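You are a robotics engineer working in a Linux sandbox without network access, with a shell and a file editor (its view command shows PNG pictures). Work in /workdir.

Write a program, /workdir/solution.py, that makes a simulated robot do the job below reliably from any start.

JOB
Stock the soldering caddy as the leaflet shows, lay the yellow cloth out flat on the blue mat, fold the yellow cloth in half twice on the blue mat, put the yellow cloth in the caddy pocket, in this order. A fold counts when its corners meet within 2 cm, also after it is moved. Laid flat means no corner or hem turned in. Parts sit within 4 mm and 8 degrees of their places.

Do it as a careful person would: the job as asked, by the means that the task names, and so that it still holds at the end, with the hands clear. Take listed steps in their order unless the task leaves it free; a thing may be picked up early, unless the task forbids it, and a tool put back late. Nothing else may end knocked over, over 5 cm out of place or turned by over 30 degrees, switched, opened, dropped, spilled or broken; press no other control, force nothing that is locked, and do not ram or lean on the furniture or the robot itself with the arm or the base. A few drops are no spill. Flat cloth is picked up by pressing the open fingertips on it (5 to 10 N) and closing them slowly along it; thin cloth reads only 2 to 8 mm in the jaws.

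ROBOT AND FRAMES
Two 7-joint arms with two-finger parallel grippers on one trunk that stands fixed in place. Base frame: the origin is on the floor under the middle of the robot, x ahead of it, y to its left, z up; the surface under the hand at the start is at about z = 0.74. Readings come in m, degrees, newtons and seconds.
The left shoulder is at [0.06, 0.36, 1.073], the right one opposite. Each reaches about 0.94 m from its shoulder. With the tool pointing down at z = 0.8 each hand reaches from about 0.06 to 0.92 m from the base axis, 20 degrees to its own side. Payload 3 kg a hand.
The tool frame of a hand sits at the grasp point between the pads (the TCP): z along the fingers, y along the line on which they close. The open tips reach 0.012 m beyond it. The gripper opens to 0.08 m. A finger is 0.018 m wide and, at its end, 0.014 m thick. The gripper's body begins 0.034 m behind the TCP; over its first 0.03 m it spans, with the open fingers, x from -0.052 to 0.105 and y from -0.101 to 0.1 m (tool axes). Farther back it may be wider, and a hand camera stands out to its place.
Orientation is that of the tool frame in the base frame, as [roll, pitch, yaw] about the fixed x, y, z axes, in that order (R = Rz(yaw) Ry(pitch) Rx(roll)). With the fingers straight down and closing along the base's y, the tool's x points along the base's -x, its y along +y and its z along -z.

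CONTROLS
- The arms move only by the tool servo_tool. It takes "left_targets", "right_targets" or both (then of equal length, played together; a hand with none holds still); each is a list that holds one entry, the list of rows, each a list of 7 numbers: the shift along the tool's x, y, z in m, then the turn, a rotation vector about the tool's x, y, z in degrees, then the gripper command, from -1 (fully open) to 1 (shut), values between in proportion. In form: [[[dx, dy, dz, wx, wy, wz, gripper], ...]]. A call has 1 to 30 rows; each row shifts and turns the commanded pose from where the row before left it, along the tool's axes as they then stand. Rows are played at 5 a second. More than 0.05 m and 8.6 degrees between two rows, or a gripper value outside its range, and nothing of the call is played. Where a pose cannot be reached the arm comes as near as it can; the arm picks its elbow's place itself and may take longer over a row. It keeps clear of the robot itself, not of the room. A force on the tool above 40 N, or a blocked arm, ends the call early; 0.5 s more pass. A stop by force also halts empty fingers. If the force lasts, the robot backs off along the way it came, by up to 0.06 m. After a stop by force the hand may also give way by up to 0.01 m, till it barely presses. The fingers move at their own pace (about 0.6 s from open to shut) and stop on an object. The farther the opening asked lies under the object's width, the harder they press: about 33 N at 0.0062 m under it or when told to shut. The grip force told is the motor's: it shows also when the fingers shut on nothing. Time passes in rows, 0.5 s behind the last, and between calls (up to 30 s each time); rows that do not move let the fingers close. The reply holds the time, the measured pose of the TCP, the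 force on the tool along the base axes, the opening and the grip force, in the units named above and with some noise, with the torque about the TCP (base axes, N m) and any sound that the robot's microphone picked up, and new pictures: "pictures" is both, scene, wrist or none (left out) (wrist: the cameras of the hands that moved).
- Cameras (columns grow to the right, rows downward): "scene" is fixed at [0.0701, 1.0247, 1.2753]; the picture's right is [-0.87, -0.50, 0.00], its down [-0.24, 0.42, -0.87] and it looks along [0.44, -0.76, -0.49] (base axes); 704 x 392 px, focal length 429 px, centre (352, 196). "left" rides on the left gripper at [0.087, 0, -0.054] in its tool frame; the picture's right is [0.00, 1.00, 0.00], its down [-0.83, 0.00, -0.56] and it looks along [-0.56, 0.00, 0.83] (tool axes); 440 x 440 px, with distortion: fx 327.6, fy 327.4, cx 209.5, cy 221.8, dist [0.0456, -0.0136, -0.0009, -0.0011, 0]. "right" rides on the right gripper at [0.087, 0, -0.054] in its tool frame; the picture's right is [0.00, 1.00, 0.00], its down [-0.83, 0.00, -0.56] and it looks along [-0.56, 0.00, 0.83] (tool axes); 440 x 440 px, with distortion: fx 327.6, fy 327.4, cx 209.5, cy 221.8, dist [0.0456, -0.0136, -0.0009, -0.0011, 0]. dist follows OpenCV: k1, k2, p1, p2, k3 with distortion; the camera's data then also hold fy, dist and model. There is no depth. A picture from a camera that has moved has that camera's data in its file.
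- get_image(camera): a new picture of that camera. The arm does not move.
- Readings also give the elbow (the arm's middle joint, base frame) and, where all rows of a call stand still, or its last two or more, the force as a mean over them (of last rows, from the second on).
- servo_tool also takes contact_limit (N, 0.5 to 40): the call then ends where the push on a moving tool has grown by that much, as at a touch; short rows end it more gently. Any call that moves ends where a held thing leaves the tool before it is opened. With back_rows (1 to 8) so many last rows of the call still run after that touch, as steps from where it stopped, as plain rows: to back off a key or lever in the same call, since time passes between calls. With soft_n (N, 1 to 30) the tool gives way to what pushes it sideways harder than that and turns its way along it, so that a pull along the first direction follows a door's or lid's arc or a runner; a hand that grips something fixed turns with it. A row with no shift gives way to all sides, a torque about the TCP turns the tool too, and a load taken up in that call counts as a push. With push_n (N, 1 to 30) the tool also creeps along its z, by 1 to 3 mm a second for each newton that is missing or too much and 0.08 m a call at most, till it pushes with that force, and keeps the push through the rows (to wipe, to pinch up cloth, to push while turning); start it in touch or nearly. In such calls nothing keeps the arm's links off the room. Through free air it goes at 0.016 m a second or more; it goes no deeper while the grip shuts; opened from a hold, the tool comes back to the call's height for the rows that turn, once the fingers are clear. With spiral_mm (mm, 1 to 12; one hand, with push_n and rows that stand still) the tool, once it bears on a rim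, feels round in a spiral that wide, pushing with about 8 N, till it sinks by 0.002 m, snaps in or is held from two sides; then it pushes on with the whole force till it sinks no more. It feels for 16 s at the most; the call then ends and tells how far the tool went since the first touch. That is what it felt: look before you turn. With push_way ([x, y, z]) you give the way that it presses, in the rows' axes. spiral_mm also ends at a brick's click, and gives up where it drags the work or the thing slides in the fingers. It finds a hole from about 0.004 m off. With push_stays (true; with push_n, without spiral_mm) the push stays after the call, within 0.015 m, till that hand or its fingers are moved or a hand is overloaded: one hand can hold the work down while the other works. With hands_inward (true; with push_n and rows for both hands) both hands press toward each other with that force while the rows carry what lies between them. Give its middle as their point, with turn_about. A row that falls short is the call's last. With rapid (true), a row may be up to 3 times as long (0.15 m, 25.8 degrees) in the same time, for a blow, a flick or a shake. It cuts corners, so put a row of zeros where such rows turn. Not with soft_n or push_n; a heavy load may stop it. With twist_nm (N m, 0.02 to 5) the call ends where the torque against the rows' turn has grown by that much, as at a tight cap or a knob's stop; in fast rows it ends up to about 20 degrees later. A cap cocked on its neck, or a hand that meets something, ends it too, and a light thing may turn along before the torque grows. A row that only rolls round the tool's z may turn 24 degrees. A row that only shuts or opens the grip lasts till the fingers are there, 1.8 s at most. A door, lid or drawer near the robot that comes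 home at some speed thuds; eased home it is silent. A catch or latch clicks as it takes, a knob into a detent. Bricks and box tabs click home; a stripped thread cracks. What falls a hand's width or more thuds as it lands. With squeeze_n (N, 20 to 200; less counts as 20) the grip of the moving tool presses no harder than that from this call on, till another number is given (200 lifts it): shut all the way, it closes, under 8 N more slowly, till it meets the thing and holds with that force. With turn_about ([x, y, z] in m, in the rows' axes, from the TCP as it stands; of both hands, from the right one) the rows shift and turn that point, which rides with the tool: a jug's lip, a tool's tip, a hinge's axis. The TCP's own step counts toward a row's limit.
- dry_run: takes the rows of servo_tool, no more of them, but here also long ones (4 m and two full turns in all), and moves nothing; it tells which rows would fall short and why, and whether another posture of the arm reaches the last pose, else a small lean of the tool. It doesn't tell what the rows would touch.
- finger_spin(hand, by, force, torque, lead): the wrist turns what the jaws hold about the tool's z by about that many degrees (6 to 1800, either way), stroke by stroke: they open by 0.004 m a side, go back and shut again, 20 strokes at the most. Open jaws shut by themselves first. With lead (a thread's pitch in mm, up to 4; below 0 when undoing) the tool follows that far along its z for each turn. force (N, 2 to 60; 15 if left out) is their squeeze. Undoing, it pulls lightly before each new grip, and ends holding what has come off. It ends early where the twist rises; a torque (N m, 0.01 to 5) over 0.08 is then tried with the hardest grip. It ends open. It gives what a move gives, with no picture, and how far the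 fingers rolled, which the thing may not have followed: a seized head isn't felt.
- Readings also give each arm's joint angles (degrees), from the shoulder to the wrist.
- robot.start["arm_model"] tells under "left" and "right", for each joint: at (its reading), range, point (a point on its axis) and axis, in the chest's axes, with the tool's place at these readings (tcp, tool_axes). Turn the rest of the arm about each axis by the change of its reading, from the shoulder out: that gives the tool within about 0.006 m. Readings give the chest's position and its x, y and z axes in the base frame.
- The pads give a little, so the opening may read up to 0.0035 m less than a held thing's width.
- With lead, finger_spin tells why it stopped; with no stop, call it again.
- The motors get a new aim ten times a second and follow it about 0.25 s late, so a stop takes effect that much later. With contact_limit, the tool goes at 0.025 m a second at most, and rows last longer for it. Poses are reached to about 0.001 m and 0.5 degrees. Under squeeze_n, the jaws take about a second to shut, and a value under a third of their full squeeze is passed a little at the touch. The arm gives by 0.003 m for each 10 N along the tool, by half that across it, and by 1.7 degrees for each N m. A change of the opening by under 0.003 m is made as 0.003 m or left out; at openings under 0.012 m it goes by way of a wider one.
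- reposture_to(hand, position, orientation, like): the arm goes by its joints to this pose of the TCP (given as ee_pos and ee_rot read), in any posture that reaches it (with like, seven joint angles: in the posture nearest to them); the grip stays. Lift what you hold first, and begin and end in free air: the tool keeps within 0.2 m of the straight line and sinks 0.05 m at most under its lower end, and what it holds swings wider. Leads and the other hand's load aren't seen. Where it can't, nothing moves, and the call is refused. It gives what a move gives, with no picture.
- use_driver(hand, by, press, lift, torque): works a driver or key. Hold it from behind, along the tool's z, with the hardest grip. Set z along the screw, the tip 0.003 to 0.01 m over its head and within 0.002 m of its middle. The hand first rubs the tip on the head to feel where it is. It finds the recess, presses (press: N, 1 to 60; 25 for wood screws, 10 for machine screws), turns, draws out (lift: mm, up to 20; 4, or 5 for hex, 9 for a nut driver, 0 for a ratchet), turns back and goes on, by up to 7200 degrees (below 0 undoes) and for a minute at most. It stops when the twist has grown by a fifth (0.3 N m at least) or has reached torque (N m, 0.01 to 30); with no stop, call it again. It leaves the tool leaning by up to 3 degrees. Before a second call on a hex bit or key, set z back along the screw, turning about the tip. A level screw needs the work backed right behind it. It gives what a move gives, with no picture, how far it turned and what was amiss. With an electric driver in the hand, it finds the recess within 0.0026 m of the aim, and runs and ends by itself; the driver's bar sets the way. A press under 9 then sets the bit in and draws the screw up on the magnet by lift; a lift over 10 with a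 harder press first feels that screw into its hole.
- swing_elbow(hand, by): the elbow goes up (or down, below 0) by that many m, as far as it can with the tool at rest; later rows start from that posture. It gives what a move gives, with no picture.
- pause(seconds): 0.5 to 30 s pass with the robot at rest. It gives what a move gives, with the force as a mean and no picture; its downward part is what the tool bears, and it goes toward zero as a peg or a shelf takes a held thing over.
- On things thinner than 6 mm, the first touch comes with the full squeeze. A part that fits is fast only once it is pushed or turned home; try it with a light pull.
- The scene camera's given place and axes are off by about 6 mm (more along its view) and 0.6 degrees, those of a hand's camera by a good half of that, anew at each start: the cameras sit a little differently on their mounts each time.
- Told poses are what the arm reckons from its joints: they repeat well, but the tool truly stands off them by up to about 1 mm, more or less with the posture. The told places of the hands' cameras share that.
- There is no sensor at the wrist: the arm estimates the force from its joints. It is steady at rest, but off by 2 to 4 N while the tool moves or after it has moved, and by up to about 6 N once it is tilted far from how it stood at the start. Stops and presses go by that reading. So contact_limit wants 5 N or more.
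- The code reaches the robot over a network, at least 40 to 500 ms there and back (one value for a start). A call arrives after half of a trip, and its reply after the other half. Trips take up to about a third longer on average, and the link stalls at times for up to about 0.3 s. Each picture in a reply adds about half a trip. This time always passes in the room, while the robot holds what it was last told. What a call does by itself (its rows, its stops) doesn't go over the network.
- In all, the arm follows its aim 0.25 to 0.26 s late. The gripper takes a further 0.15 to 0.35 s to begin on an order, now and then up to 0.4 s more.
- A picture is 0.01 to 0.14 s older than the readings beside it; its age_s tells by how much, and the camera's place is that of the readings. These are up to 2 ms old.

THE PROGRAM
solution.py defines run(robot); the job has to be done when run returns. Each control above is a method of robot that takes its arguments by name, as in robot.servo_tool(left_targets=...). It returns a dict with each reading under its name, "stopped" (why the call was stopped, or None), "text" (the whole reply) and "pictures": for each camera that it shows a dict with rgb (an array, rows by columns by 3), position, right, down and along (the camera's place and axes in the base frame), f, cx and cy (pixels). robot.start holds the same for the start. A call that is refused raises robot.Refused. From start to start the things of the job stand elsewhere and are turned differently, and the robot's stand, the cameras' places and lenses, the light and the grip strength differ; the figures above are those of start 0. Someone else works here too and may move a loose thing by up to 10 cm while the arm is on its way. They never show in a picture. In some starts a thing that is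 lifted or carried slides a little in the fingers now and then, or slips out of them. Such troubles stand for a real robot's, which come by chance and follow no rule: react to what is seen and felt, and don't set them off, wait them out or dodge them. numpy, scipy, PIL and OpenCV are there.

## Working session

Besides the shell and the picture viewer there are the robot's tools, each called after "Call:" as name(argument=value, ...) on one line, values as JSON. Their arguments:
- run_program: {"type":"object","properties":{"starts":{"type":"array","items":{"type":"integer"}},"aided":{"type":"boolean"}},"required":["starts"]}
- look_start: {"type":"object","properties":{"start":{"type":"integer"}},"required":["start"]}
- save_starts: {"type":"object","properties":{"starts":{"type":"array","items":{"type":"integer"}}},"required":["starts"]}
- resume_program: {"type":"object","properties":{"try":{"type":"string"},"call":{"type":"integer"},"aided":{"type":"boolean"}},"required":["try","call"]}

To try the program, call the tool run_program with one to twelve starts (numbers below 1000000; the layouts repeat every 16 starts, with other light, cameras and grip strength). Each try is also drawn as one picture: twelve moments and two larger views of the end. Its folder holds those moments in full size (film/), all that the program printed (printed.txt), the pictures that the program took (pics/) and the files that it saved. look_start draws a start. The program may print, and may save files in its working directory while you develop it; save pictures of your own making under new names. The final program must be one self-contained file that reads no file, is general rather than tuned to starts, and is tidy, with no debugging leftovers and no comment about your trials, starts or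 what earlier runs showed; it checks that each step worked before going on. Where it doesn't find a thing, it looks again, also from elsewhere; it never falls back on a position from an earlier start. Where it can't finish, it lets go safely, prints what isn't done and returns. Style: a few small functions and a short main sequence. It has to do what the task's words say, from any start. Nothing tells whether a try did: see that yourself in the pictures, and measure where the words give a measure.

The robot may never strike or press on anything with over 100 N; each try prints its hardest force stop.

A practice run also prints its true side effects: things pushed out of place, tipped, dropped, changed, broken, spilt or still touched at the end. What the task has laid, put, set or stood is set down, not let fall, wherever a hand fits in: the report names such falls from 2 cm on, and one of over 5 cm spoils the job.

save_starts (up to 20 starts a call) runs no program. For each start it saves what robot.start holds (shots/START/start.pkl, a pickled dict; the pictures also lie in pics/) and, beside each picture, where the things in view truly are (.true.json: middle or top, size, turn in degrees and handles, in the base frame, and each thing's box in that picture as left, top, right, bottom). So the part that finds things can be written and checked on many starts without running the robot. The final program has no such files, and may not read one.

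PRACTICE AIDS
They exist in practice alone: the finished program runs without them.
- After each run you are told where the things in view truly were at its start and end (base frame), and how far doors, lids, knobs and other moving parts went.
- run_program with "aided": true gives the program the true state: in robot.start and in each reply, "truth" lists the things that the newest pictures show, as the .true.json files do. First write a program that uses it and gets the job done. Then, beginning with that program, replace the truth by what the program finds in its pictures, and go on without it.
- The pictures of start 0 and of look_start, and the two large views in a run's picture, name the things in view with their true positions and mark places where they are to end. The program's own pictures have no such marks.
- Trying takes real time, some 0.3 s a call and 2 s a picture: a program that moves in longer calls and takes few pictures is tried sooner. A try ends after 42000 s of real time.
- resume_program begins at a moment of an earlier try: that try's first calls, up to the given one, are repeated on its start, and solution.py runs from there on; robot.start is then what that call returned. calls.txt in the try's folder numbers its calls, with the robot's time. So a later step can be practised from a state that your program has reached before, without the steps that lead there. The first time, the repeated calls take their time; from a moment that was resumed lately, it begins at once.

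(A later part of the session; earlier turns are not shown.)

```bash
cd /workdir && sed -n 1,360p src/f_cloth.py
```

```text
# ---------------------------------------------------------------- the cloth: taking it and laying it

BITE, GAP, INSET = 0.045, 0.008, 0.009
THICK, RIDGE = 0.002, 0.044
FOLDED_OFF, STOWED_OFF = 0.007, 0.01
EMPTY, TWOFOLD, FOURFOLD, JAMMED = 0.0009, 0.0018, 0.0029, 0.0075
LIPS = np.array([0.005, 0.013, 0.013, 0.009])
HURRY, TIME_UP = 3000, 6500


class Pinch:
    """A grip on the cloth's edge: one finger on the mat outside it, the other on the cloth."""

    def __init__(self, hand, point, normal, to_partner, layers=1, lean=None, bite=BITE):
        self.hand, self.point, self.normal, self.layers = hand, point, normal, layers
        self.wide, self.floor, self.clear = bite + GAP, 0.0, 0.004
        self.calm, self.least = -0.2, EMPTY
        self.inward = across(normal) * np.sign(across(normal) @ to_partner)
        self.yaw = heading(self.inward)
        if lean is None:
            lean = np.interp(norm(to_partner), [0.13, 0.22], [14 if hand == "left" else 22, 0])
        self.upright = leaned(tool(self.yaw), self.inward, lean)
        self.R = leaned(self.upright, -normal, 0.4 + 1.6 * layers)
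        self.start, self.end = point - normal * (bite - GAP) / 2, point - normal * (bite - 0.006)

    def pose(self, xy, height, turned=0.0, trail=0.0):
        """The pose that has the shut fingertips at a height over the mat; trail swings them to the far side."""
        R = turn(UP, turned) @ turn(np.r_[self.inward * (1 if self.hand == "left" else -1), 0], trail) @ self.upright
        R = in_reach(self.hand, above(xy, height + 0.012), R)[1]
        return above(xy, height + tip_depth(R, 0.002)), R

    def pressing(self, height, shut=0.0):
        """The pose that has the fingertips at a height over the cloth, open or shut by a share."""
        xy = self.start + (self.end - self.start) * shut
        R = in_reach(self.hand, above(xy, self.floor + height + 0.016), self.R)[1]
        return above(xy, self.floor + THICK * self.layers + height + tip_depth(R, self.wide * (1 - shut))), R

    def margin(self, terrain):
        """The least room that the reach, the mat's edge and the things on the bench leave to this grip."""
        p = above(self.start, self.floor + 0.004 + tip_depth(self.R, self.wide))
        wrist = abs(nearest(self.yaw - easy_yaw(self.hand, p), 0))
        reach = min(reach_left(self.hand, above(xy, 0.014), self.R) for xy in (self.start, self.end))
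        on_mat = (self.point + self.normal * (GAP + 0.014) - terrain.bench.corner)[0] + 0.008
        return min(reach + 0.01, on_mat, (150 - wrist) / 1000, self.stretch() - self.calm, terrain.room_for_hand((p, self.R), self.wide))

    def stretch(self):
        """How far the arm is out beyond the folded postures in which a pressing hand chatters."""
        return norm(self.end - 0.21 * self.R[:2, 2] - SHOULDER[self.hand][:2]) - 0.47


class Ridge(Pinch):
    """A grip with both fingers on the cloth, which rises between them along the line to the other hand."""

    def __init__(self, hand, point, to_partner, layers, leans):
        super().__init__(hand, point, across(unit(to_partner)), to_partner, layers)
        self.start = self.end = point
        self.wide, self.calm, self.least = RIDGE, 0.02, TWOFOLD
        for lean in leans:
            self.R = self.upright = leaned(tool(self.yaw), to_partner, lean)
            if self.stretch() > 0.06:
                break


class HemRidge(Ridge):
    """The left hand's ridge at the hems of two layers: it lands flat on the upper one, and then tips onto the lower one."""

    def __init__(self, hem, to_partner):
        super().__init__("left", hem - to_partner * 0.001, to_partner, 2, [-1])
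        self.upright, self.calm, self.least = leaned(self.R, to_partner, 23), 0.18, FOURFOLD


class Lip(Pinch):
    """A grip on both faces of a hem that stands up; the fingers pass over one that lies flat."""

    def __init__(self, hand, corner, normal, inward):
        super().__init__(hand, corner + inward * 0.013, normal, inward)
        self.start = self.end = self.point - self.normal * 0.014
        self.wide, self.R = 0.04, self.upright


class Spine(Pinch):
    """A grip on both faces of the folded cloth's spine, which stands up: the inner finger just over the cloth, the outer one lower."""

    def __init__(self, hand, point, normal, to_partner, lean, clear=0.002):
        super().__init__(hand, point, normal, to_partner, 4, lean, 0.027)
        self.clear = clear
        self.R = leaned(self.upright, -normal, np.degrees((0.0065 + clear) / (self.wide + 0.014)))

    def pressing(self, height, shut=0.0):
        return super().pressing(height - (self.wide * (1 - shut) + 0.014) * abs(self.R[2, 1]), shut)


def edge_grips(left, right, outward, kind=Pinch, leans=(None, None), **options):
    """Both hands' grips on the edge between two corners."""
    along = unit(left - right)
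    left, right = left - along * INSET, right + along * INSET
    return [kind("left", left, outward, right - left, lean=leans[0], **options),
            kind("right", right, outward, left - right, lean=leans[1], **options)]


def sheet_grips(corners):
    """Both ends of the open cloth's middle line."""
    left, right = corners[:2].mean(0), corners[2:].mean(0)
    way = unit(right - left)
    return [Ridge("left", left + way * 0.018, way, 1, [0]), Ridge("right", right - way * 0.018, -way, 1, [0, 8, 15, 22])]


def strip_grips(hem, spine):
    """Both ends of the strip's middle line."""
    way = unit(spine - hem)
    return [HemRidge(hem, way), Ridge("right", spine - way * 0.012, -way, 2, [24])]


def stack_grips(corners, **options):
    """Both ends of the folded cloth's near edge."""
    return edge_grips(corners[0], corners[3], across(unit(corners[0] - corners[3])), Spine, (5, 24), **options)


def elbow_room(grips):
    return min(arms_apart(*((above(xy, 0.014), g.upright) for g, xy in zip(grips, places)))
               for places in ([g.start for g in grips], [g.end for g in grips]))


def come_over(rig, grips):
    """Brings the open hands just over their grips, the left one from its own side."""
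    if all(g.hand == "left" for g in grips):
        rig.travel("right", *RIGHT_REST)
    for g in grips[::-1]:
        p, R = g.pressing(0.12)
        aside = [0, 0.12, 0.03] if g.hand == "left" and len(grips) > 1 else 0
        if not rig.go({g.hand: [in_reach(g.hand, p + aside, g.R) + (g.wide,)]}):
            return False
    return rig.go({g.hand: [g.pressing(height) for height in (0.08, 0.035, 0.02, 0.012, 0.008)] for g in grips})


def stroke(rig, grip, shift, tip):
    """Presses the left hand down, while it slides inward or tips about its fingertips."""
    (p, R), steps = rig.pose("left"), np.clip(np.arange(8) / 5, 0, 1)
    axes = [leaned(R, grip.inward, tip * s) for s in steps]
    track = [(p + (R - S)[:, 2] * 0.012 + np.r_[grip.inward * shift * s, 0], S, grip.wide) for s, S in zip(steps, axes)]
    rig.play({"left": track}, push_n=7, squeeze_n=200)


def hem_shown(rig, grip):
    """How far the cloth reaches out behind the middles of the left fingertips, beside each of them."""
    view, (p, R), behind = rig.view("left"), rig.pose("left"), np.arange(0.04, -0.02, -0.0005)
    tips = [above(p + R @ [0, side * 0.016, 0.012], 0) for side in (1, -1)]
    on_cloth = [sample(yellow(view), view.pixels(tip - np.outer(behind, np.r_[grip.inward, 0]))) > 0.5 for tip in tips]
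    log("  hem shown", np.array([max(behind[seen], default=-0.02) for seen in on_cloth]) * 1000, rig.now["t"])  #DEV
    return np.array([max(behind[seen], default=-0.02) for seen in on_cloth])


def land_on_hem(rig, grip):
    """Sets the left fingertips down with their middles on the hem."""
    for attempt in range(3):
        stroke(rig, grip, 0, 0)
        off = hem_shown(rig, grip).mean() + 0.0005
        if abs(off) < 0.0025 or attempt == 2:
            return
        grip.start = grip.end = grip.start - grip.inward * off
        rig.go({"left": [raised(rig.pose("left"), 0.015), grip.pressing(0.015), grip.pressing(0.008)]})


def bare_lower_hem(rig, grip):
    """Slides the top layer back till enough of the hem below it shows, and tips the fingers onto that; tells whether it showed."""
    slid, more = 0.0, 0.011
    land_on_hem(rig, grip)
    while more > 0.002 and slid < 0.021:
        stroke(rig, grip, more, 0)
        slid, more = slid + more, min(0.0125 - hem_shown(rig, grip).min(), 0.007)
    stroke(rig, grip, *((-slid, 0) if more > 0.003 else (0, 23)))
    grip.start, grip.end, grip.R = rig.pose("left")[0][:2], rig.pose("left")[0][:2], rig.pose("left")[1]
    return more <= 0.003


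def slide_back(rig, grip):
    """Holds the ridge lightly, and draws its outer layer back out to the hem of the inner one; goes in again if it has lost that."""
    (p, R), inward, light = raised(rig.pose("left"), 0.002), np.r_[grip.inward, 0], rig.width("left") + 0.003
    for start, end, opening in ((0, -0.008, light), (-0.008, -0.004, 0.009), (-0.004, 0, 0.009)):
        steps = [(start, opening)] * 4 + [(s, opening) for s in np.linspace(start, end, 5)] + [(end, opening)] + [(end, 0)] * 4
        rig.play({"left": [(p + inward * s, R, opening) for s, opening in steps]})
        say(rig, "slid back %.3f" % end)  #DEV
        if rig.width("left") > FOURFOLD:
            return


def gather(rig, grips):
    """Presses the open fingers on the cloth and shuts them slowly; an arm that would chatter presses by its own give."""
    hands, least = [g.hand for g in grips], 0.01 + THICK * grips[-1].layers
    push, give = {"push_n": 7}, 0
    if min(g.stretch() for g in grips) < 0.015:
        push, give = {}, 0.0018
        for g in grips:
            rig.play({g.hand: [g.pressing(height) + (g.wide,) for height in np.arange(0.007, -0.004, -0.001)]}, contact_limit=6)
            log("  touched", g.hand, (rig.pose(g.hand)[0] - g.pressing(0)[0])[2], rig.now[g.hand + "_ft_force"])  #DEV
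    for attempt in range(3):
        wide = min(grips[0].wide, max(rig.width(hand) for hand in hands))
        openings = np.r_[[wide] * 6, np.arange(wide - 0.0045, least + 0.001, -0.0045), [least] * 2]
        shifts = (wide - np.r_[wide, wide, openings[:-2]]) / 2
        stop = rig.play({g.hand: [(rig.pose(g.hand)[0] + np.r_[unit(g.end - g.start) * s, -give], rig.pose(g.hand)[1], opening)
                                  for s, opening in zip(shifts, openings)] for g in grips}, squeeze_n=200, **push)
        if not push: say(rig, "  gathered", hands)  #DEV
        if not stop or max(rig.width(hand) for hand in hands) < 0.02:
            break
    rig.play({hand: [(*raised(rig.pose(hand), 0.001), 0)] * 4 for hand in hands})
    if isinstance(grips[0], HemRidge): say(rig, "shut inside")  #DEV


def set_on(rig, grips):
    """Brings the hands to their grips; at a double hem the left one goes first, and bares the lower layer."""
    if isinstance(grips[0], HemRidge):
        return come_over(rig, grips[:1]) and bare_lower_hem(rig, grips[0]) and come_over(rig, grips[1:])
    return come_over(rig, grips)


def pinch_up(rig, grips):
    """Takes the cloth by these grips; lets go again unless all hands hold all its layers."""
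    hands = [g.hand for g in grips]
    if set_on(rig, grips):
        gather(rig, grips)
        for g in grips:
            if rig.width(g.hand) < g.least and rig.go({g.hand: [g.pressing(up) + (g.wide,) for up in (0.012, 0.02, 0.02, 0.012, 0.008)]}):
                log("  REGRIP", g.hand)  #DEV
                gather(rig, [g])
        if isinstance(grips[0], HemRidge) and rig.width("left") > FOURFOLD:
            slide_back(rig, grips[0])
        say(rig, "pinched %s %d stretch %s" % (type(grips[0]).__name__, grips[-1].layers, np.round([g.stretch() for g in grips], 2)), hands)  #DEV
        if all(rig.width(g.hand) > g.least for g in grips):
            return True
    log("  PINCH FAILED")  #DEV
    back_off(rig, hands)
    return False


def take_by_faces(rig, grips):
    """Shuts the fingers just over the cloth, on an edge that stands up; gives the grips that hold it."""
    if not come_over(rig, grips):
        return []
    shares = np.r_[0, np.linspace(0, 1, 8), 1, 1, 1]
    rig.play({g.hand: [g.pressing(g.clear, late) + (g.wide * (1 - s),) for s, late in zip(shares, np.r_[0, shares])] for g in grips})
    say(rig, "lip grip %d" % grips[0].layers, [g.hand for g in grips])  #DEV
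    return [g for g in grips if rig.width(g.hand) > g.least]


def back_off(rig, hands):
    rig.play({hand: [(*raised(rig.pose(hand), up), 0.04) for up in (0.003, 0.004, 0.005, 0.02, 0.05, 0.09)] for hand in hands})


class Carry:
    """The hands that hold the cloth; they move as one, given by their middle and the heading along the held edge."""

    def __init__(self, rig, grips):
        self.rig, self.grips, self.hands = rig, grips, [g.hand for g in grips]
        places = [rig.pose(g.hand)[0][:2] if rig else g.end for g in grips]
        self.start, self.half = np.mean(places, 0), norm(places[0] - places[-1]) / 2
        self.line = nearest(heading(places[0] - places[-1] if self.half else across(grips[0].normal)), 80)

    def poses(self, middle, height, line, trail=0):
        return [g.pose(middle + toward(line) * self.half * side, height, line - self.line, trail) for g, side in zip(self.grips, (1, -1))]

    def move(self, stages, speed, **options):
        stop = self.rig.move(dict(zip(self.hands, zip(*(self.poses(*stage) for stage in stages)))), speed, **options)
        if stop and "left the tool" not in stop:
            raise Snagged

    def lift(self, over, to, height, line):
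        """Peels the cloth off the mat and takes it, hanging, to a place."""
        over = (self.start + over) / 2
        stages = [(self.start, 0.04, self.line), (over, height * 0.7, self.line)]
        stages += [(over + (to - over) * s, height + 0.02, self.line + (line - self.line) * s) for s in (0.2, 0.4, 0.6, 0.8, 1)]
        self.move(stages + [(to, height, line)] * 3, 0.18, pictures=PICS)

    def tighten(self, middle, height, line, most):
        """Parts the hands, each by so much at the most, till the cloth between them is taut."""
        track, before = [], self.half
        for self.half in np.arange(before, np.clip(0.139, before, before + most) + 0.003, 0.0017):
            track.append([pose + (self.rig.opening[hand],) for hand, pose in zip(HANDS, self.poses(middle, height, line))])
        stop = self.rig.play(dict(zip(HANDS, zip(*track))), contact_limit=6)
        self.half = norm(self.rig.pose("left")[0] - self.rig.pose("right")[0]) / 2 - 0.003 * bool(stop)
        say(self.rig, "tightened %.3f to %.3f" % (2 * before, 2 * self.half))  #DEV

    def lay(self, hem, way, length, line):
        """Lays most of the hanging length along a way, the trailing hem ending at a place."""
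        stages = (-0.05, length + 0.012), (-0.01, length - 0.008), (length - 0.02, 0.035)
        self.move([(hem + way * ahead, height, line) for ahead, height in stages], 0.12)

    def is_flipped(self, way, line):
        """Whether cloth that is laid along a way comes to lie the other side up."""
        return toward(heading(self.grips[0].normal) + line - self.line) @ way < 0

    def let_go(self, way, flipped, wide=BITE + GAP):
        """Opens the fingers so that the cloth between them unrolls along the way; a hem that is turned over is wiped open."""
        if flipped:
            steps = [(0, 0, 0.03), (0, 0, 0.03)] + [(s, 0, 0.03) for s in np.arange(0.014, wide + 0.022, 0.012)]
        else:
            opening = np.linspace(0.02, wide, 5)
            steps = [(s / 2, 0, w) for s, w in zip(np.r_[0, 0, opening], np.r_[opening, wide, wide])]
        steps += [(steps[-1][0], up, steps[-1][2]) for up in (0.02, 0.05)]
        tracks = {hand: [] for hand in self.hands}
        for hand, (s, up, opening) in itertools.product(self.hands, steps):
            p, R = self.rig.pose(hand)
            q, S = in_reach(hand, p + np.r_[way * s, up], R)
            tracks[hand].append((q + UP * (tip_depth(S, opening) - tip_depth(R, 0.002)), S, opening))
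        self.rig.play(tracks, pictures=PICS)


# ---------------------------------------------------------------- the cloth: where to lay it

def room_on_mat(terrain, corners):
    x, y = (corners - terrain.bench.corner).T
    hems = np.linspace(corners, np.roll(corners, 1, 0), 12).reshape(-1, 2)
    room = terrain.room(np.c_[hems, [MAT + 0.003] * len(hems)])
    return min(x.min() - 0.005, y.min() + 0.405, room.min() - 0.012 - np.mean(room < 0))


def carry_margins(terrain, grips, line, stages):
    """The room for both hands at these stages (middle, height, how far they may lean to reach) of laying the cloth."""
    carry = Carry(None, grips)
    for middle, height, lean in stages:
        for g, side in zip(grips, (1, -1)):
            yield lean + reach_left(g.hand, above(middle + toward(line) * carry.half * side, height), turn(UP, line - carry.line) @ g.upright)
        poses = carry.poses(middle, height, line)
        yield 2 * (arms_apart(*poses) - 0.04)
        yield from (2 * terrain.room_for_hand(pose, 0.03) for pose in poses)


def grip_margins(terrain, grips):
    yield from (g.stretch() - g.calm for g in grips)
    yield 2 * (elbow_room(grips) - 0.04)
    yield from (g.margin(terrain) for g in grips)


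def spread_margins(terrain, middle, u):
    grips = edge_grips(*corners_of(middle, u, SIDE, SIDE)[1:3], u)
    yield from carry_margins(terrain, grips, heading(u) + 90, [(middle - u * 0.11, 0.01, 0.06), (middle + u * 0.17, 0.27, 0.12)])


def flat_margins(terrain, middle, u):
    """The room for laying the open cloth, for taking its far edge and for taking its middle line."""
    corners = corners_of(middle, u, SIDE, SIDE)
    yield room_on_mat(terrain, corners)
    yield from grip_margins(terrain, sheet_grips(corners))
    yield from grip_margins(terrain, edge_grips(*corners[1:3], u))
    yield from spread_margins(terrain, middle, u)


def aslant_margins(terrain, middle, u):
    """The room for laying cloth that is held by its left corner only, and for taking its left hem then."""
    corners = corners_of(middle + across(u) * 0.04, u, SIDE, SIDE - 0.08)
    grips = edge_grips(corners[1], corners[0], across(u))
    yield room_on_mat(terrain, corners) + 0.01
    yield from (elbow_room(grips) - 0.095, (grips[1].stretch() + 0.18) / 3)
    yield from grip_margins(terrain, grips)
    yield from spread_margins(terrain, middle, u)


def strip_margins(terrain, middle, u, flat):
    """The room for bringing the cloth from its flat place to a strip along u with its spine on the right, and for taking that up."""
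    hem, spine = (middle + across(u) * side * SIDE / 4 for side in (1, -1))
    yield room_on_mat(terrain, corners_of(middle, u, SIDE, SIDE / 2))
```

```bash
cd /workdir && sed -n 360,710p src/f_cloth.py; cat src/g_main.py
```

```text
    yield room_on_mat(terrain, corners_of(middle, u, SIDE, SIDE / 2))
    yield 0.075 - heading(u) / 1000
    yield from grip_margins(terrain, strip_grips(hem, spine))
    stages = [(hem + (spine - hem) * s, height, 0.05) for s, height in ((0, 0.11), (0.35, 0.07), (0.7, 0.03), (0.86, 0.008), (1, 0.008))]
    yield from carry_margins(terrain, sheet_grips(corners_of(*flat, SIDE, SIDE)), heading(u), stages)


def stack_margins(terrain, middle, u):
    """The room for laying the cloth folded twice, from far to near, and for taking it up again."""
    corners = corners_of(middle, u, SIDE / 2, SIDE / 2)
    yield room_on_mat(terrain, corners)
    yield from grip_margins(terrain, stack_grips(corners))
    grips = strip_grips(corners[:2].mean(0) - across(u) * 0.013, corners[2:].mean(0))
    yield from carry_margins(terrain, grips, heading(u) + 90, [(middle + u * 0.16, 0.14, 0.08), (middle - u * 0.06, 0.012, 0.03)])


def best_place(terrain, headings, margins, ahead=0.21):
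    """The middle and the direction that leave the most room."""
    best, most = None, -1.0
    for step in (0.02, 0.005):
        centre, angles = (best[0], heading(best[1]) + np.array([-3, 0, 3])) if best else (terrain.bench.corner + [ahead, -0.18], headings)
        for x, y, angle in itertools.product(*[range(-2, 3) if best else sorted(range(-4, 5), key=abs)] * 2, angles):
            place, least = (centre + step * np.array([x, y]), toward(angle)), 1.0
            for margin in margins(terrain, *place):
                least = min(least, margin)
                if least <= most:
                    break
            else:
                best, most = place, least
    log("  place", best[0] - terrain.bench.corner, heading(best[1]), np.round(list(margins(terrain, *best)), 3))  #DEV
    return best


# ---------------------------------------------------------------- the cloth: laying it flat

def leeway(rig):
    """What the checks of the cloth let pass beyond their limits; it grows as the time runs out."""
    return np.interp(rig.now["t"], [HURRY, TIME_UP], [0, 0.018])


def tip_grips(shape, top_only):
    """One-hand grips at the outline's tips, by the edge or on the top layer, each with its tip."""
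    for i, hand, side in itertools.product(shape.tips or [0], HANDS, (1, -1)):
        out = shape.line(i - 15, i + 15)[1]
        if top_only:
            yield i, Ridge(hand, shape[i] - out * 0.045, out * side, 2, [0])
        else:
            yield i, Pinch(hand, shape[i] - out * 0.004, out, across(out) * side)


def draw_out(rig, bench, shape, grip):
    """Lifts the cloth with one hand and draws it out on the mat, so that a corner of it trails; tells where the hand was."""
    hand, row = grip.hand, min(0.29, 0.58 - bench.corner[0])
    end, way = (bench.corner + [row, -0.37], toward(-87)) if hand == "right" else (bench.corner + [row - 0.14, -0.07], toward(125))
    if not pinch_up(rig, [grip]):
        return grip.point
    R = tool(nearest(grip.yaw + heading(way) - heading(grip.normal), easy_yaw(hand, above(end, 0)), 180))
    back = max(s for s in np.arange(0.1, 0.34, 0.02) if s < 0.11 or reach_left(hand, above(end - way * s, 0.36)) > -0.1)
    rig.go({hand: [(above(grip.end, 0.08), None), in_reach(hand, above(shape.middle, 0.3), grip.R), in_reach(hand, above(end - way * back, 0.38), R)]})
    rig.move({hand: [in_reach(hand, above(end - way * back * s, z), R) for s, z in ((0.85, 0.31), (0.55, 0.19), (0.1, 0.045), (0, 0.03))]})
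    Carry(rig, [grip]).let_go(way, R[:2, 1] @ way * (grip.upright[:2, 1] @ grip.normal) < 0, 0.03)
    return end + way * BITE / 2


def sweep(rig, terrain, shape, tried):
    """Draws the cloth out by its best tip."""
    grips = []
    for i, grip in tip_grips(shape, shape.is_folded()):
        worth = shape.corner(i)[1] + 8 * norm(shape[i] - shape.middle) - sum(norm(shape[i] - p) < 0.06 for p in tried)
        worth += 0.2 * (grip.hand == "right") - abs(nearest(grip.yaw - easy_yaw(grip.hand, above(shape[i], 0)), 0)) / 1000
        grips.append((worth + 30 * min(grip.margin(terrain), 0) - 2 * (grip.margin(terrain) < 0) + 6 * min(grip.stretch(), 0), grip))
    grip = max(grips, key=lambda pair: pair[0])[1]
    log("  sweep", grip.hand, grip.point, shape.is_folded())  #DEV
    return tried[-2:] + [draw_out(rig, terrain.bench, shape, grip)]


def fetch_back(rig, terrain, shape):
    """Draws cloth that lies on the caddy or its board back onto the mat."""
    spots = [shape.middle + (point - shape.middle) * s for point in shape.ring[::20] for s in (0.2, 0.5, 0.7)]
    grips = [Ridge("right", spot, toward(yaw), 4, [0]) for spot in spots for yaw in (0, 45, 90)]
    for grip in grips:
        grip.floor = terrain.heights[terrain.cell(grip.point)] - MAT
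    log("  fetch back")  #DEV
    return [draw_out(rig, terrain.bench, shape, max(grips, key=lambda grip: grip.margin(terrain)))]


def beside(shape, tip, side):
    """The place on the outline next to a tip at which to grip it, and the outward normal there."""
    point, normal = shape.line(tip + 2 * side, tip + 14 * side)
    return point + across(normal) * side * (INSET - 0.016), normal


def spread_choices(shape):
    """Pairs of places on the outline to lift the cloth by, each with its worth; the first is at a corner, at best both are."""
    looks = {i: shape.corner(i)[1] for i in shape.tips}
    for i, s, k in itertools.product(shape.tips, (-1, 1), range(60, 200)):
        j = i + k * s
        length, other = norm(shape[j] - shape[i]), looks.get(j % len(shape.ring))
        if other is not None and -0.06 < length - SIDE < 0.015:
            doubt = 40 * shape.waviness(i, j) + 30 * abs(k * STEP - SIDE) + 200 * max(length - 0.29, 0)
            odds = np.exp(0.6 * (looks[i] + other) + 1.5 * shape.area / SIDE ** 2 - 0.2 - doubt)
            yield 3.5 * odds / (1 + odds) - 0.3, beside(shape, i, s), beside(shape, j, -s)
        elif k % 4 == 0 and 0.14 < length < 0.28 and shape.waviness(j - 14, j + 14) < 0.008:
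            worth = 1.5 * looks[i] - 2 * abs(length - 0.22) - 10 * shape.waviness(j - 14, j + 14)
            yield worth - 5 * shape.waviness(i, j), beside(shape, i, s), shape.line(j - 9, j + 9)


def plan_spread(terrain, shape, tried, least):
    """The best two grips that the hands can take, and the hand that has the corner; open cloth lies flatter if taken by a far edge."""
    plans, far = [], np.interp(shape.area / SIDE ** 2, [0.8, 0.88], [0.3, 2])
    for (worth, *places), hands in itertools.product(spread_choices(shape), (HANDS, HANDS[::-1])):
        apart = places[0][0] - places[1][0]
        grips = sorted((Pinch(h, *place, apart * s) for h, place, s in zip(hands, places, (-1, 1))), key=lambda g: g.hand)
        line = nearest(heading(grips[0].end - grips[1].end), 80)
        if -5 < line < 182:
            worth -= abs(line - 90) / 400 + sum(0.25 * (norm(g.point - p) < 0.05) for g in grips for p in tried)
            worth += 0.15 * (hands[0] == "left") + far * all(g.normal @ toward(line - 90) > 0 for g in grips)
            plans.append((worth + 2 * sum(min(g.stretch(), 0) for g in grips), grips, hands[0]))
    for worth, grips, lead in sorted(plans, key=lambda plan: -plan[0]):
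        if worth > least and min(g.margin(terrain) for g in grips) > -0.003 and elbow_room(grips) > 0.068:
            log("  plan", worth, lead, np.array([g.point for g in grips]), elbow_room(grips))  #DEV
            return grips, lead


def spread(rig, shape, places, tried, grips, lead):
    """Lifts the cloth with both hands till it hangs free, and lays it down from far to near."""
    if not pinch_up(rig, grips):
        return tried + [g.point for g in grips] * 2
    carry, (middle, u), length = Carry(rig, grips), places[0], SIDE - BITE
    carry.lift(shape.middle, middle + u * 0.1, length + 0.04, heading(u) + 90)
    carry.tighten(middle + u * 0.1, length + 0.04, heading(u) + 90, 0.07)
    rest = max(SIDE / 2 - INSET - carry.half - 0.015, 0)
    middle, u = places[bool(rest > 0 and lead == "left")]
    end, line = middle - u * (length - SIDE / 2) + across(u) * (rest if lead == "left" else -rest), heading(u) + 90
    length += min(rest, 0.025)
    carry.move([(end + u * (length - 0.03), length + 0.035, line)] * 3, 0.18)
    carry.lay(end + u * length, -u, length, line)
    carry.move([(end, 0.005, line)], 0.1)
    log("  laid flipped", carry.is_flipped(-u, line), "rest", rest, lead)  #DEV
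    carry.let_go(-u, carry.is_flipped(-u, line))
    return [rig.pose(hand)[0][:2] for hand in HANDS]


def wipe(rig, terrain, hand, corner, out, length):
    """Strokes a corner outward with shut fingertips, just clear of the mat."""
    stages = [(length, 0.13), (length, 0.03), (length, 0.012), (length, 0.0035), (0.012, 0.0035), (0.007, 0.0035), (0.007, 0.012)]
    strokes = []
    for yaw in heading(out) + np.arange(0, 360, 45):
        axes = [in_reach(hand, above(corner - out * back, 0.014), tool(yaw))[1] for back, _ in stages]
        poses = [(above(corner - out * back, height + tip_depth(R, 0)), R, 0) for (back, height), R in zip(stages, axes)]
        room = min(min(terrain.room_for_hand(pose[:2], 0), reach_left(hand, *pose[:2]) + 0.01, 0.015) for pose in poses[3:6])
        strokes.append((room - abs(nearest(yaw - easy_yaw(hand, poses[0][0]), 0)) / 20000, poses))
    room, poses = max(strokes, key=lambda stroke: stroke[0])
    log("  wipe", hand, corner, length, room)  #DEV
    if room > 0 and rig.go({hand: poses[:2]}):
        rig.move({hand: poses[2:]}, 0.06)
    rig.lift([hand], 0.14)


def smooth(rig, terrain, shape, u):
    """Wipes out the near corners where they are turned in; gives the shape as seen from right above it then."""
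    shape = look_at_cloth(rig, terrain.bench, shape.middle)
    corners = shape.corners(u)
    missing = shape.missing(corners)
    shape.flaw()  #DEV
    turned_in = [i for i in (3, 0) if 0.009 < missing[i] < 0.04]
    for i in turned_in:
        park(rig, terrain.bench, HANDS[i == 0])
        wipe(rig, terrain, HANDS[i == 3], corners[i], unit(corners[i] - shape.middle), 2 * missing[i] + 0.04)
    return look_at_cloth(rig, terrain.bench, shape.middle) if turned_in else shape


# Stages of bending a hem over and back: how far the hands have gone, how high they are, and how far their tips trail.
BENDING_OVER = [(0.005, 0.025, 0), (0.05, 0.055, 8), (0.1, 0.055, 18), (0.135, 0.03, 20), (0.165, 0.015, 18), (0.19, 0.009, 8),
                (0.2, 0.009, -5), (0.2, 0.009, -5), (0.185, 0.025, 0), (0.12, 0.065, 0), (0.05, 0.055, 0), (0.005, 0.025, 0)]


def uncurl(rig, terrain, left, right, u, lipped):
    """Takes the hem between two corners by its faces where it stands up; bends it over along u and lays it back."""
    along = unit(left - right)
    grips = itertools.compress([Lip("left", left, -u, -along), Lip("right", right, -u, along)], lipped)
    grips = [g for g in grips if terrain.room_for_hand(g.pressing(g.clear), g.wide) > -0.003]
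    if all(g.hand == "right" for g in grips):
        park(rig, terrain.bench, "left")
    held = take_by_faces(rig, grips) if grips else []
    for g in set(grips) - set(held):
        back_off(rig, [g.hand])
        park(rig, terrain.bench, g.hand)
    if held:
        carry, way = Carry(rig, held), u if len(held) > 1 else 0.7 * u + 0.4 * held[0].inward
        side = np.sign(across(along) @ u)
        carry.move([(carry.start + way * s, height, carry.line, trail * side) for s, height, trail in BENDING_OVER]
                   + [(carry.start - u * 0.004, 0.017, carry.line)], 0.12)
        carry.let_go(np.zeros(2), False, 0.04)


def flatten_corners(rig, terrain, shape, u):
    """Uncurls the corners that stand up, the far ones only of cloth that is flat else; gives the shape and the corners' heights then."""
    for look in range(4):
        corners, flat = shape.corners(u), shape.flaw() < 0.022
        heights = corner_heights(rig, terrain.bench, shape, corners)
        lipped = (heights > LIPS + min(0.001 * look, 0.002) + leeway(rig)) & (shape.missing(corners) < 0.016) & [True, flat, flat, True]
        if look == 3 or not lipped.any():
            break
        for left, right, side in ((1, 2, -1), (0, 3, 1)):
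            if lipped[[left, right]].any():
                uncurl(rig, terrain, corners[left], corners[right], -across(unit(corners[left] - corners[right])) * side, lipped[[left, right]])
        shape = look_at_cloth(rig, terrain.bench, shape.middle)
        if shape.flaw() > 0.022:
            break
    return shape, heights


def is_ready(terrain, shape, heights, u, slack):
    """Whether the cloth lies flat enough, and where the hands can fold it."""
    corners = shape.corners(u)
    short = shape.shortfalls(corners) - [0.012, 0.023, 0.012, 0.023]
    log("  gate", shape.flaw(), shape.shortfalls(corners), heights, slack, min(grip_margins(terrain, sheet_grips(corners))))  #DEV
    return max(shape.flaw() - 0.012, *short, *(heights - LIPS - 0.002)) < slack and min(grip_margins(terrain, sheet_grips(corners))) > -0.005


def lay_flat(rig, terrain, places):
    """Works the cloth open step by step; gives its corners once it lies flat where it can be folded."""
    tried, areas, slack, u = [], [], 0.0, places[0][1]
    while rig.now["t"] < TIME_UP:
        shape = look_at_cloth(rig, terrain.bench)
        if shape.flaw() < 0.036:
            shape, heights = flatten_corners(rig, terrain, smooth(rig, terrain, shape, u), u)
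            if is_ready(terrain, shape, heights, u, slack + leeway(rig)):
                return shape.corners(u)
            slack = min(slack + 0.001, 0.004)
        areas.append(shape.area / SIDE ** 2)
        stuck = len(areas) > 2 and max(areas[-2:]) < min(areas[-3] + 0.03, 0.8)
        plan = areas[-1] > 0.3 and len(areas) < 10 and not shape.is_folded() and plan_spread(terrain, shape, tried, 1.1 if stuck else -0.1)
        if plan:
            tried = spread(rig, shape, places, tried, *plan)
        elif shape.middle[1] > terrain.bench.corner[1] + 0.02:
            tried, areas = fetch_back(rig, terrain, look_at_cloth(rig, terrain.bench, terrain.bench.pocket, 0.02)), []
        else:
            tried, areas = sweep(rig, terrain, shape, tried), []
    raise Unfinished("the time ran out before the cloth was folded neatly")


# ---------------------------------------------------------------- the cloth: folding it

# Stages of laying the cloth down: how far the hands are ahead of the hems' place, how high, and how far their tips trail.
FIRST_FOLD = (-0.053, 0.1375, 0), (-0.01, 0.1175, 0), (0.1005, 0.03, 0), (0.1275, 0.008, 0)
SECOND_FOLD = (-0.075, 0.1375, 0), (-0.035, 0.1175, 10), (0.07, 0.055, 26), (0.126, 0.036, 28), (0.124, 0.022, 15), (0.12, 0.012, 0)
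STOWING = (-0.068, 0.157, 0), (-0.02, 0.145, 10), (0.04, 0.1, 24), (0.09, 0.07, 28), (0.128, 0.052, 28), (0.126, 0.038, 15), (0.123, 0.026, 0)


def drape(rig, grips, hem, way, stages):
    """Lifts the cloth by a ridge till its halves hang together, and drags them along a way as it lays them down."""
    carry, line = Carry(rig, grips), nearest(heading(way) + 90, 80, 180)
    start, height = hem + way * (stages[0][0] - 0.003), stages[0][1] + 0.008
    carry.lift(carry.start, start, height, line)
    carry.tighten(start, height, line, 0.06 * carry.half)
    gaps("hanging")  #DEV
    stages = [(hem + way * ahead, height, line, trail) for ahead, height, trail in stages]
    carry.move(stages[:3], 0.12)
    gaps("comb")  #DEV
    carry.move(stages[3:], 0.08, pictures=PICS)
    gaps("draped")  #DEV
    carry.let_go(way, False, 0.045)


def fold_once(rig, corners, place):
    """Folds the flat cloth into a strip; tells whether the hands got hold of it."""
    grips, (middle, u) = sheet_grips(corners), place
    aimed(grips)  #DEV
    if not pinch_up(rig, grips):
        return False
    drape(rig, grips, middle + across(u) * SIDE / 4, -across(u), FIRST_FOLD)
    return True


def fold_again(rig, bench, strip, place):
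    """Folds the strip into a square if its layers match; tells whether the hands got hold of both."""
    for attempt in range(2):
        shape = look_at_cloth(rig, bench, strip[0], 0.003)
        gaps("ONCE")  #DEV
        if shape.mismatch(strip[1], SIDE, SIDE / 2) > FOLDED_OFF + leeway(rig):
            return False
        corners, (middle, u) = shape.corners(strip[1]), place
        way = -across(unit(corners[1] - corners[0]))
        inside = corners[:2].mean(0) + way * SIDE / 4
        grips = strip_grips(shape.edge(inside, -way), shape.edge(inside, way))
        if pinch_up(rig, grips):
            drape(rig, grips, middle + u * SIDE / 4, -u, SECOND_FOLD)
            return True
    return False


def take_stack(rig, corners, **options):
    """Takes the folded cloth by the faces of its spine; gives the grips if both hands hold it."""
    grips = stack_grips(corners, **options)
    if len(take_by_faces(rig, grips)) == 2 and max(rig.width(hand) for hand in HANDS) < JAMMED:
        return grips
    back_off(rig, HANDS)


def lay_in_pocket(rig, bench, grips, middle):
    """Lifts the folded cloth and draws it into the pocket over the far rim, which combs its layers back."""
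    carry, hem = Carry(rig, grips), bench.pocket + [0.07, -0.004]
    carry.lift(middle, hem - [STOWING[0][0], 0], 0.19, 90)
    gaps("carried")  #DEV
    carry.move([(hem - [ahead, 0], height, 90, trail) for ahead, height, trail in STOWING], 0.1, pictures=PICS)
    gaps("down")  #DEV
    carry.let_go(toward(180), False, 0.028)


def into_pocket(rig, bench, place):
    """Puts the cloth into the pocket if it is folded neatly; tells whether it lies there as neatly."""
    for attempt in range(3):
        shape = look_at_cloth(rig, bench, place[0], 0.005)
        gaps("TWICE")  #DEV
        if shape.mismatch(place[1], SIDE / 2, SIDE / 2) > FOLDED_OFF + leeway(rig):
            return False
        peek(rig, bench, shape, place[1])  #DEV
        grips = take_stack(rig, shape.corners(place[1]), clear=0.002 - 0.002 * attempt)
        if grips:
            gaps("stack")  #DEV
            lay_in_pocket(rig, bench, grips, shape.middle)
            shape = look_at_cloth(rig, bench, bench.pocket, HOLE_FLOOR - MAT + 0.005)
            gaps("POCKET")  #DEV
            log("  inside", abs(shape.ring - bench.pocket).max())  #DEV
            peek(rig, bench, shape, toward(0))  #DEV
            inside = abs(shape.ring - bench.pocket).max() < 0.108
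            return inside and shape.mismatch(toward(0), SIDE / 2, SIDE / 2) < STOWED_OFF + leeway(rig)
    return False


def stow_cloth(rig, bench):
    """Lays the cloth flat, folds it twice and puts it into the pocket; begins anew where the layers don't match."""
    look_at_cloth(rig, bench)
    terrain = Terrain(bench, bench.solids(), 10)
    rig.keep_off = terrain.keep_off
    flat = best_place(terrain, range(0, 31, 5), flat_margins)
    aslant = best_place(terrain, range(10, 31, 10), aslant_margins)
    strip = best_place(terrain, range(35, 66, 5), functools.partial(strip_margins, flat=flat))
    stack = best_place(terrain, range(0, 41, 10), stack_margins, 0.27)
    while True:
        try:
            corners = lay_flat(rig, terrain, (flat, aslant))
            if fold_once(rig, corners, strip) and fold_again(rig, bench, strip, stack) and into_pocket(rig, bench, stack):
                return
        except Snagged:
            log("  SNAGGED", rig.now["t"])  #DEV
            clear_hands(rig)
# ---------------------------------------------------------------- the job

def clear_hands(rig):
    """Sets down whatever the hands still hold, and takes them up."""
    holding = [hand for hand in HANDS if rig.opening[hand] < 0.015 and rig.width(hand) > EMPTY]
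    if holding:
        rig.move({hand: [(above(rig.pose(hand)[0], 0.025), None)] for hand in holding}, 0.05, contact_limit=7)
        rig.play({hand: [(*rig.pose(hand), rig.width(hand) + 0.02)] * 3 for hand in holding})
    rig.lift(HANDS, CRUISE)


def run(robot):
    rig, undone = Rig(robot), ["stocking the caddy", "laying out, folding and stowing the cloth"]
    try:
        bench = meet_bench(rig)
        stock(rig, bench)
        undone.pop(0)
        stow_cloth(rig, bench)
    except (Unfinished, robot.Refused) as why:
        print("Not done: %s (%s)." % ("; ".join(undone), why))
        clear_hands(rig)
```

```bash
cd /workdir && cat src/a_core.py
```

```text
import contextlib
import functools
import itertools

import cv2
import numpy as np
from scipy import ndimage
from scipy.optimize import least_squares
from scipy.spatial import ConvexHull
from scipy.spatial.transform import Rotation

HANDS = ("left", "right")
SHOULDER = {"left": np.array([0.06, 0.36, 1.073]), "right": np.array([0.06, -0.36, 1.073])}
LENS = np.array([0.087, 0.0, -0.054])
UP = np.array([0.0, 0.0, 1.0])
DOWN = np.diag([-1.0, 1.0, -1.0])
MAT = 0.74


class Unfinished(Exception):
    """The job can't be taken any further."""


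class Snagged(Exception):
    """The arms did not get through with the cloth."""


# ---------------------------------------------------------------- geometry

def unit(v):
    return np.asarray(v, float) / max(np.linalg.norm(v), 1e-12)


def norm(v):
    return np.linalg.norm(v, axis=-1)


def turn(axis, degrees):
    return Rotation.from_rotvec(unit(axis) * degrees, degrees=True).as_matrix()


def swing(a, b):
    """The least turn that takes one unit vector to another."""
    return turn(np.cross(a, b), np.degrees(np.arctan2(norm(np.cross(a, b)), a @ b)))


def heading(v):
    return np.degrees(np.arctan2(v[1], v[0]))


def toward(degrees):
    return np.array([np.cos(np.radians(degrees)), np.sin(np.radians(degrees))])


def across(v):
    """The level vector a quarter turn to the left of v."""
    return np.array([-v[1], v[0]])


def nearest(angle, to, period=360):
    return to + (angle - to + period / 2) % period - period / 2


def above(xy, height):
    return np.array([xy[0], xy[1], MAT + height])


def compose(a, b):
    """A pose given in the axes of another; a pose is a place and axes."""
    return a[0] + a[1] @ b[0], a[1] @ b[1]


def inverse(pose):
    return -pose[0] @ pose[1], pose[1].T


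def shifted(pose, x):
    return pose[0] + x[:3], Rotation.from_rotvec(x[3:]).as_matrix() @ pose[1]


def placed(points, pose):
    return pose[0] + points @ pose[1].T


def raised(pose, by):
    return pose[0] + UP * by, pose[1]


def angle_between(R, S):
    return np.degrees(Rotation.from_matrix(S.T @ R).magnitude())


def tool(yaw=0.0, pitch=0.0):
    """Fingers down and turned by yaw; a pitch above 0 swings the tips to the camera's side."""
    return turn(UP, yaw) @ turn([0, 1, 0], pitch) @ DOWN


def leaned(R, way, degrees):
    """R with the fingertips swung toward a level direction."""
    return turn([way[1], -way[0], 0], degrees) @ R


def easy_yaw(hand, p):
    """The yaw at which the last wrist joint is in the middle of its range."""
    return heading(p[:2] - SHOULDER[hand][:2]) + (-45 if hand == "left" else 45)


def reach_left(hand, p, R=DOWN):
    """How far inside the arm's reach a pose lies (below 0: outside)."""
    wrist = p - 0.21 * R[:, 2] - SHOULDER[hand]
    return min(0.718 - np.hypot(norm(wrist[:2]) - 0.088, wrist[2]), norm(wrist[:2]) - 0.315)


def in_reach(hand, p, R):
    """The pose, leaned as little as the arm needs to get there."""
    out = unit(p[:2] - SHOULDER[hand][:2])
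    tries = (leaned(R, out, lean) for lean in sorted(range(-40, 42, 2), key=abs))
    return p, next((S for S in tries if reach_left(hand, p, S) > 0.004), R)


def tip_depth(R, opening):
    """How far the fingertips reach below the TCP."""
    return abs(R[2]) @ [0.009, opening / 2 + 0.014, 0.012]


def box(low, high):
    return np.array(list(itertools.product(*zip(low, high))), float)


def circle(radius, z):
    return np.c_[toward(np.arange(0, 360, 10)).T * radius, np.full(36, z)]


def fingers(opening):
    """The corners of both fingers in the tool's axes."""
    side = [(0, 0.012), (0.014, 0.012), (0.027, -0.016), (0.027, -0.034), (0, -0.034)]
    return np.array([[(x, s * (opening / 2 + y), z) for y, z in side for x in (-0.01, 0.01)] for s in (1, -1)])


PALM = [box((-0.023, -0.102, -0.045), (0.023, 0.102, -0.034)), box((-0.03, -0.102, -0.11), (0.03, 0.102, -0.045)),
        box((-0.052, -0.017, -0.088), (0, 0.017, -0.046)), box((0, -0.016, -0.085), (0.116, 0.016, -0.048)),
        np.r_[circle(0.05, -0.27)[::3], circle(0.05, -0.1)[::3]]]


def forearm(hand, p, R):
    """Where the elbow and the wrist are when the elbow is up."""
    shoulder, z = SHOULDER[hand], R[:, 2]
    top = p - 0.21 * z
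    wrist = top - 0.088 * unit(top - shoulder - (top - shoulder) @ z * z)
    way, far = unit(wrist - shoulder), norm(wrist - shoulder)
    part = (far ** 2 + 0.327 ** 2 - 0.393 ** 2) / (2 * far)
    return shoulder + part * way + np.sqrt(max(0.327 ** 2 - part ** 2, 0)) * unit(UP - way[2] * way), wrist


def wrist_bend(hand, p, R):
    """The angle between forearm and tool; the wrist flails where it is small."""
    elbow, wrist = forearm(hand, p, R)
    return np.degrees(np.arccos(unit(wrist - elbow) @ R[:, 2]))


def arm_balls(hand, p, R):
    """Balls (middles, radii) that cover the forearm and the hand."""
    body = np.array([[0, 0, -0.21], [0, 0, -0.15], [0, 0.07, -0.07], [0, -0.07, -0.07], [-0.02, 0, -0.07], [0.095, 0, -0.067]])
    return np.r_[np.linspace(*forearm(hand, p, R), 7), placed(body, (p, R))], np.array([0.06] * 8 + [0.05, 0.032, 0.032, 0.032, 0.022])


def arms_apart(left, right):
    """The clearance between the arms at two poses."""
    (a, r), (b, s) = arm_balls("left", *left), arm_balls("right", *right)
    return (norm(a[:, None] - b) - r[:, None] - s).min()


# ---------------------------------------------------------------- moving

def split(hand, p, R):
    """A pose as place, lean and yaw, in which straight paths stay clear of the wrist's limits."""
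    axis = np.cross(-UP, R[:, 2])
    lean = unit(axis) * np.degrees(np.arctan2(norm(axis), -R[2, 2]))
    flat = Rotation.from_rotvec(-lean, degrees=True).as_matrix() @ R @ DOWN
    return np.r_[p, lean[:2], nearest(heading(flat[:, 0]), easy_yaw(hand, p))]


def join(a):
    return a[:3], Rotation.from_rotvec([a[3], a[4], 0], degrees=True).as_matrix() @ tool(a[5])


class Rig:
    """The robot, moved by poses in the base frame."""

    def __init__(self, robot):
        self.robot, self.now = robot, robot.start
        self.opening = {hand: min(self.width(hand), 0.08) for hand in HANDS}
        self.mount = {hand: np.zeros(6) for hand in HANDS}
        self.keep_off = lambda p, R: p

    def pose(self, hand):
        angles = self.now[hand + "_ee_rot"]
        return np.array(self.now[hand + "_ee_pos"]), Rotation.from_euler("xyz", angles, degrees=True).as_matrix()

    def width(self, hand):
        return self.now[hand + "_grip_width"]

    def view(self, hand):
        reply = self.robot.get_image(camera=hand)
        note_truth(reply)  #DEV
        p, R = self.pose(hand)
        return View(reply["pictures"][hand], self.mount[hand], p + fingers(self.width(hand)) @ R.T)

    def rows(self, hand, track):
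        (p, R), rows = self.pose(hand), []
        for q, S, opening in track:
            spin = Rotation.from_matrix(R.T @ S).as_rotvec(degrees=True)
            rows.append([float(v) for v in (*R.T @ (q - p), *spin, np.clip(1 - opening / 0.04, -1, 1))])
            p, R = q, S
        return [rows]

    def rows_done(self, tracks):
        """How far a call for both hands got; it ends at a row that falls short."""
        off = sum(np.array([norm(p - self.pose(h)[0]) + angle_between(R, self.pose(h)[1]) / 1000 for p, R, _ in track[:30]])
                  for h, track in tracks.items())
        if off[-1] > 0.012: log("  ENDED", self.now["t"], len(off) - np.argmin(off[::-1]), len(off), off.min())  #DEV
        return len(off) - (np.argmin(off[::-1]) if off[-1] > 0.012 else 0)

    def play(self, tracks, **options):
        """Plays one (place, axes, opening) per row and hand; tells why it was stopped, if it was."""
        shortfalls = 0
        while any(tracks.values()):
            tracks = self.steps(tracks, 0.249, 8)
            self.now = self.robot.servo_tool(**{h + "_targets": self.rows(h, track[:30]) for h, track in tracks.items()}, **options)
            done = self.rows_done(tracks) if len(tracks) > 1 and not self.now["stopped"] and "push_n" not in options else 30
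            shortfalls += 1 if done < min(len(next(iter(tracks.values()))), 30) else 0.3
            self.opening.update({h: track[:done][-1][2] for h, track in tracks.items()})
            tracks = {h: track[done:] for h, track in tracks.items()}
            note_truth(self.now)  #DEV
            if self.now["stopped"]: log("  STOP", self.now["t"], self.now["stopped"][:90])  #DEV
            if self.now["stopped"] or shortfalls > 3.5:
                return self.now["stopped"] or "the arms fell short"

    def steps(self, ways, speed, degrees=7):
        """Rows through each hand's goals (place, axes or None[, opening]), the hands keeping step."""
        at = {h: np.r_[split(h, *self.pose(h)), self.opening[h]] for h in ways}
        tracks = {h: [] for h in ways}
        for goals in zip(*ways.values()):
            to = {h: np.r_[np.r_[g[0], at[h][3:6]] if g[1] is None else split(h, *g[:2]), g[2] if g[2:] else at[h][6]]
                  for h, g in zip(ways, goals)}
            steps = max(max(norm((to[h] - at[h])[:3]) * 5 / speed, norm((to[h] - at[h])[3:6]) / degrees - 0.01, 1) for h in ways)
            for s, h in itertools.product(np.linspace(0, 1, int(np.ceil(steps)) + 1)[1:], ways):
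                a = at[h] + s * (to[h] - at[h])
                tracks[h].append((*join(a), a[6]))
            at = to
        return tracks

    def tracks(self, ways, speed):
        """The steps through the goals, bent round what is in the way."""
        return self.steps({h: [(self.keep_off(p, R), R, opening) for p, R, opening in track]
                           for h, track in self.steps(ways, speed).items()}, 0.245)

    def move(self, ways, speed=0.2, **options):
        return self.play(self.tracks(ways, speed), **options)

    def is_at(self, hand, p, R, gap=0.003, degrees=1.5):
        q, S = self.pose(hand)
        return norm(q - p) < gap and angle_between(R, S) < degrees

    def go(self, ways, speed=0.24):
        """Moves through free air and makes up for what fell short; tells whether the hands got there."""
        ends = {h: [track[-1]] for h, track in self.tracks(ways, speed).items()}
        for attempt in range(3):
            if self.move(ends if attempt else ways, speed):
                return False
            if all(self.is_at(h, *ends[h][0][:2]) for h in ends):
                return True
            log("  SHORT", self.now["t"], {h: np.round(split(h, *self.pose(h)) - split(h, *ends[h][0][:2]), 3).tolist() for h in ends})  #DEV
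        return False

    def can_reach(self, ways):
        """Whether the arms get through the goals, each other and their own limits counted."""
        tracks = {h: track[(len(track) - 1) % 4::4] for h, track in self.tracks(ways, 0.24).items()}
        try:
            text = self.robot.dry_run(**{h + "_targets": self.rows(h, track[-30:]) for h, track in tracks.items()})["text"]
        except self.robot.Refused:
            return False
        if "every row is in reach" not in text: log("  dry", text[:400].replace("\n", " "))  #DEV
        return "every row is in reach" in text

    def unwind(self, hand, goal=None):
        """Brings an elbow that has swung aside back up, or a stuck arm to its goal; the hand must be in free air."""
        angles, (p, R) = self.now[hand + "_joint angles"], goal or self.pose(hand)
        if abs(angles[2]) < 25 and (abs(angles[4]) < 25 or R[2, 2] > -0.95) and self.is_at(hand, p, R, 0.02, 8):
            return
        side, out = 1 if hand == "right" else -1, heading(p[:2] - SHOULDER[hand][:2])
        like = [side * out, 0, 0, 120, 0, 60, side * (out - split(hand, p, R)[5])]
        with contextlib.suppress(self.robot.Refused):
            self.now = self.robot.reposture_to(hand=hand, position=p.tolist(), like=[float(a) for a in like],
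                                               orientation=Rotation.from_matrix(R).as_euler("xyz", degrees=True).tolist())
            log("  unwind", hand, angles, self.now[hand + "_joint angles"])  #DEV

    def travel(self, hand, p, R):
        """Takes the empty hand to a pose high over the bench, keeping it off its shoulder."""
        here, out = self.pose(hand)[0], self.pose(hand)[0] - SHOULDER[hand]
        clear = here + np.r_[unit(out[:2]) * max(0.42 - norm(out[:2]), 0), max(MAT + 0.16 - here[2], 0)]
        self.go({hand: [(clear, None)] * bool(norm(clear - here) > 0.01) + [(p, R, 0.08)]})
        self.unwind(hand, (p, R))

    def lift(self, hands, height):
        """Takes the hands straight up to at least this height over the mat."""
        self.move({h: [(np.maximum(self.pose(h)[0], [-9, -9, MAT + height]), None)] for h in hands})
```

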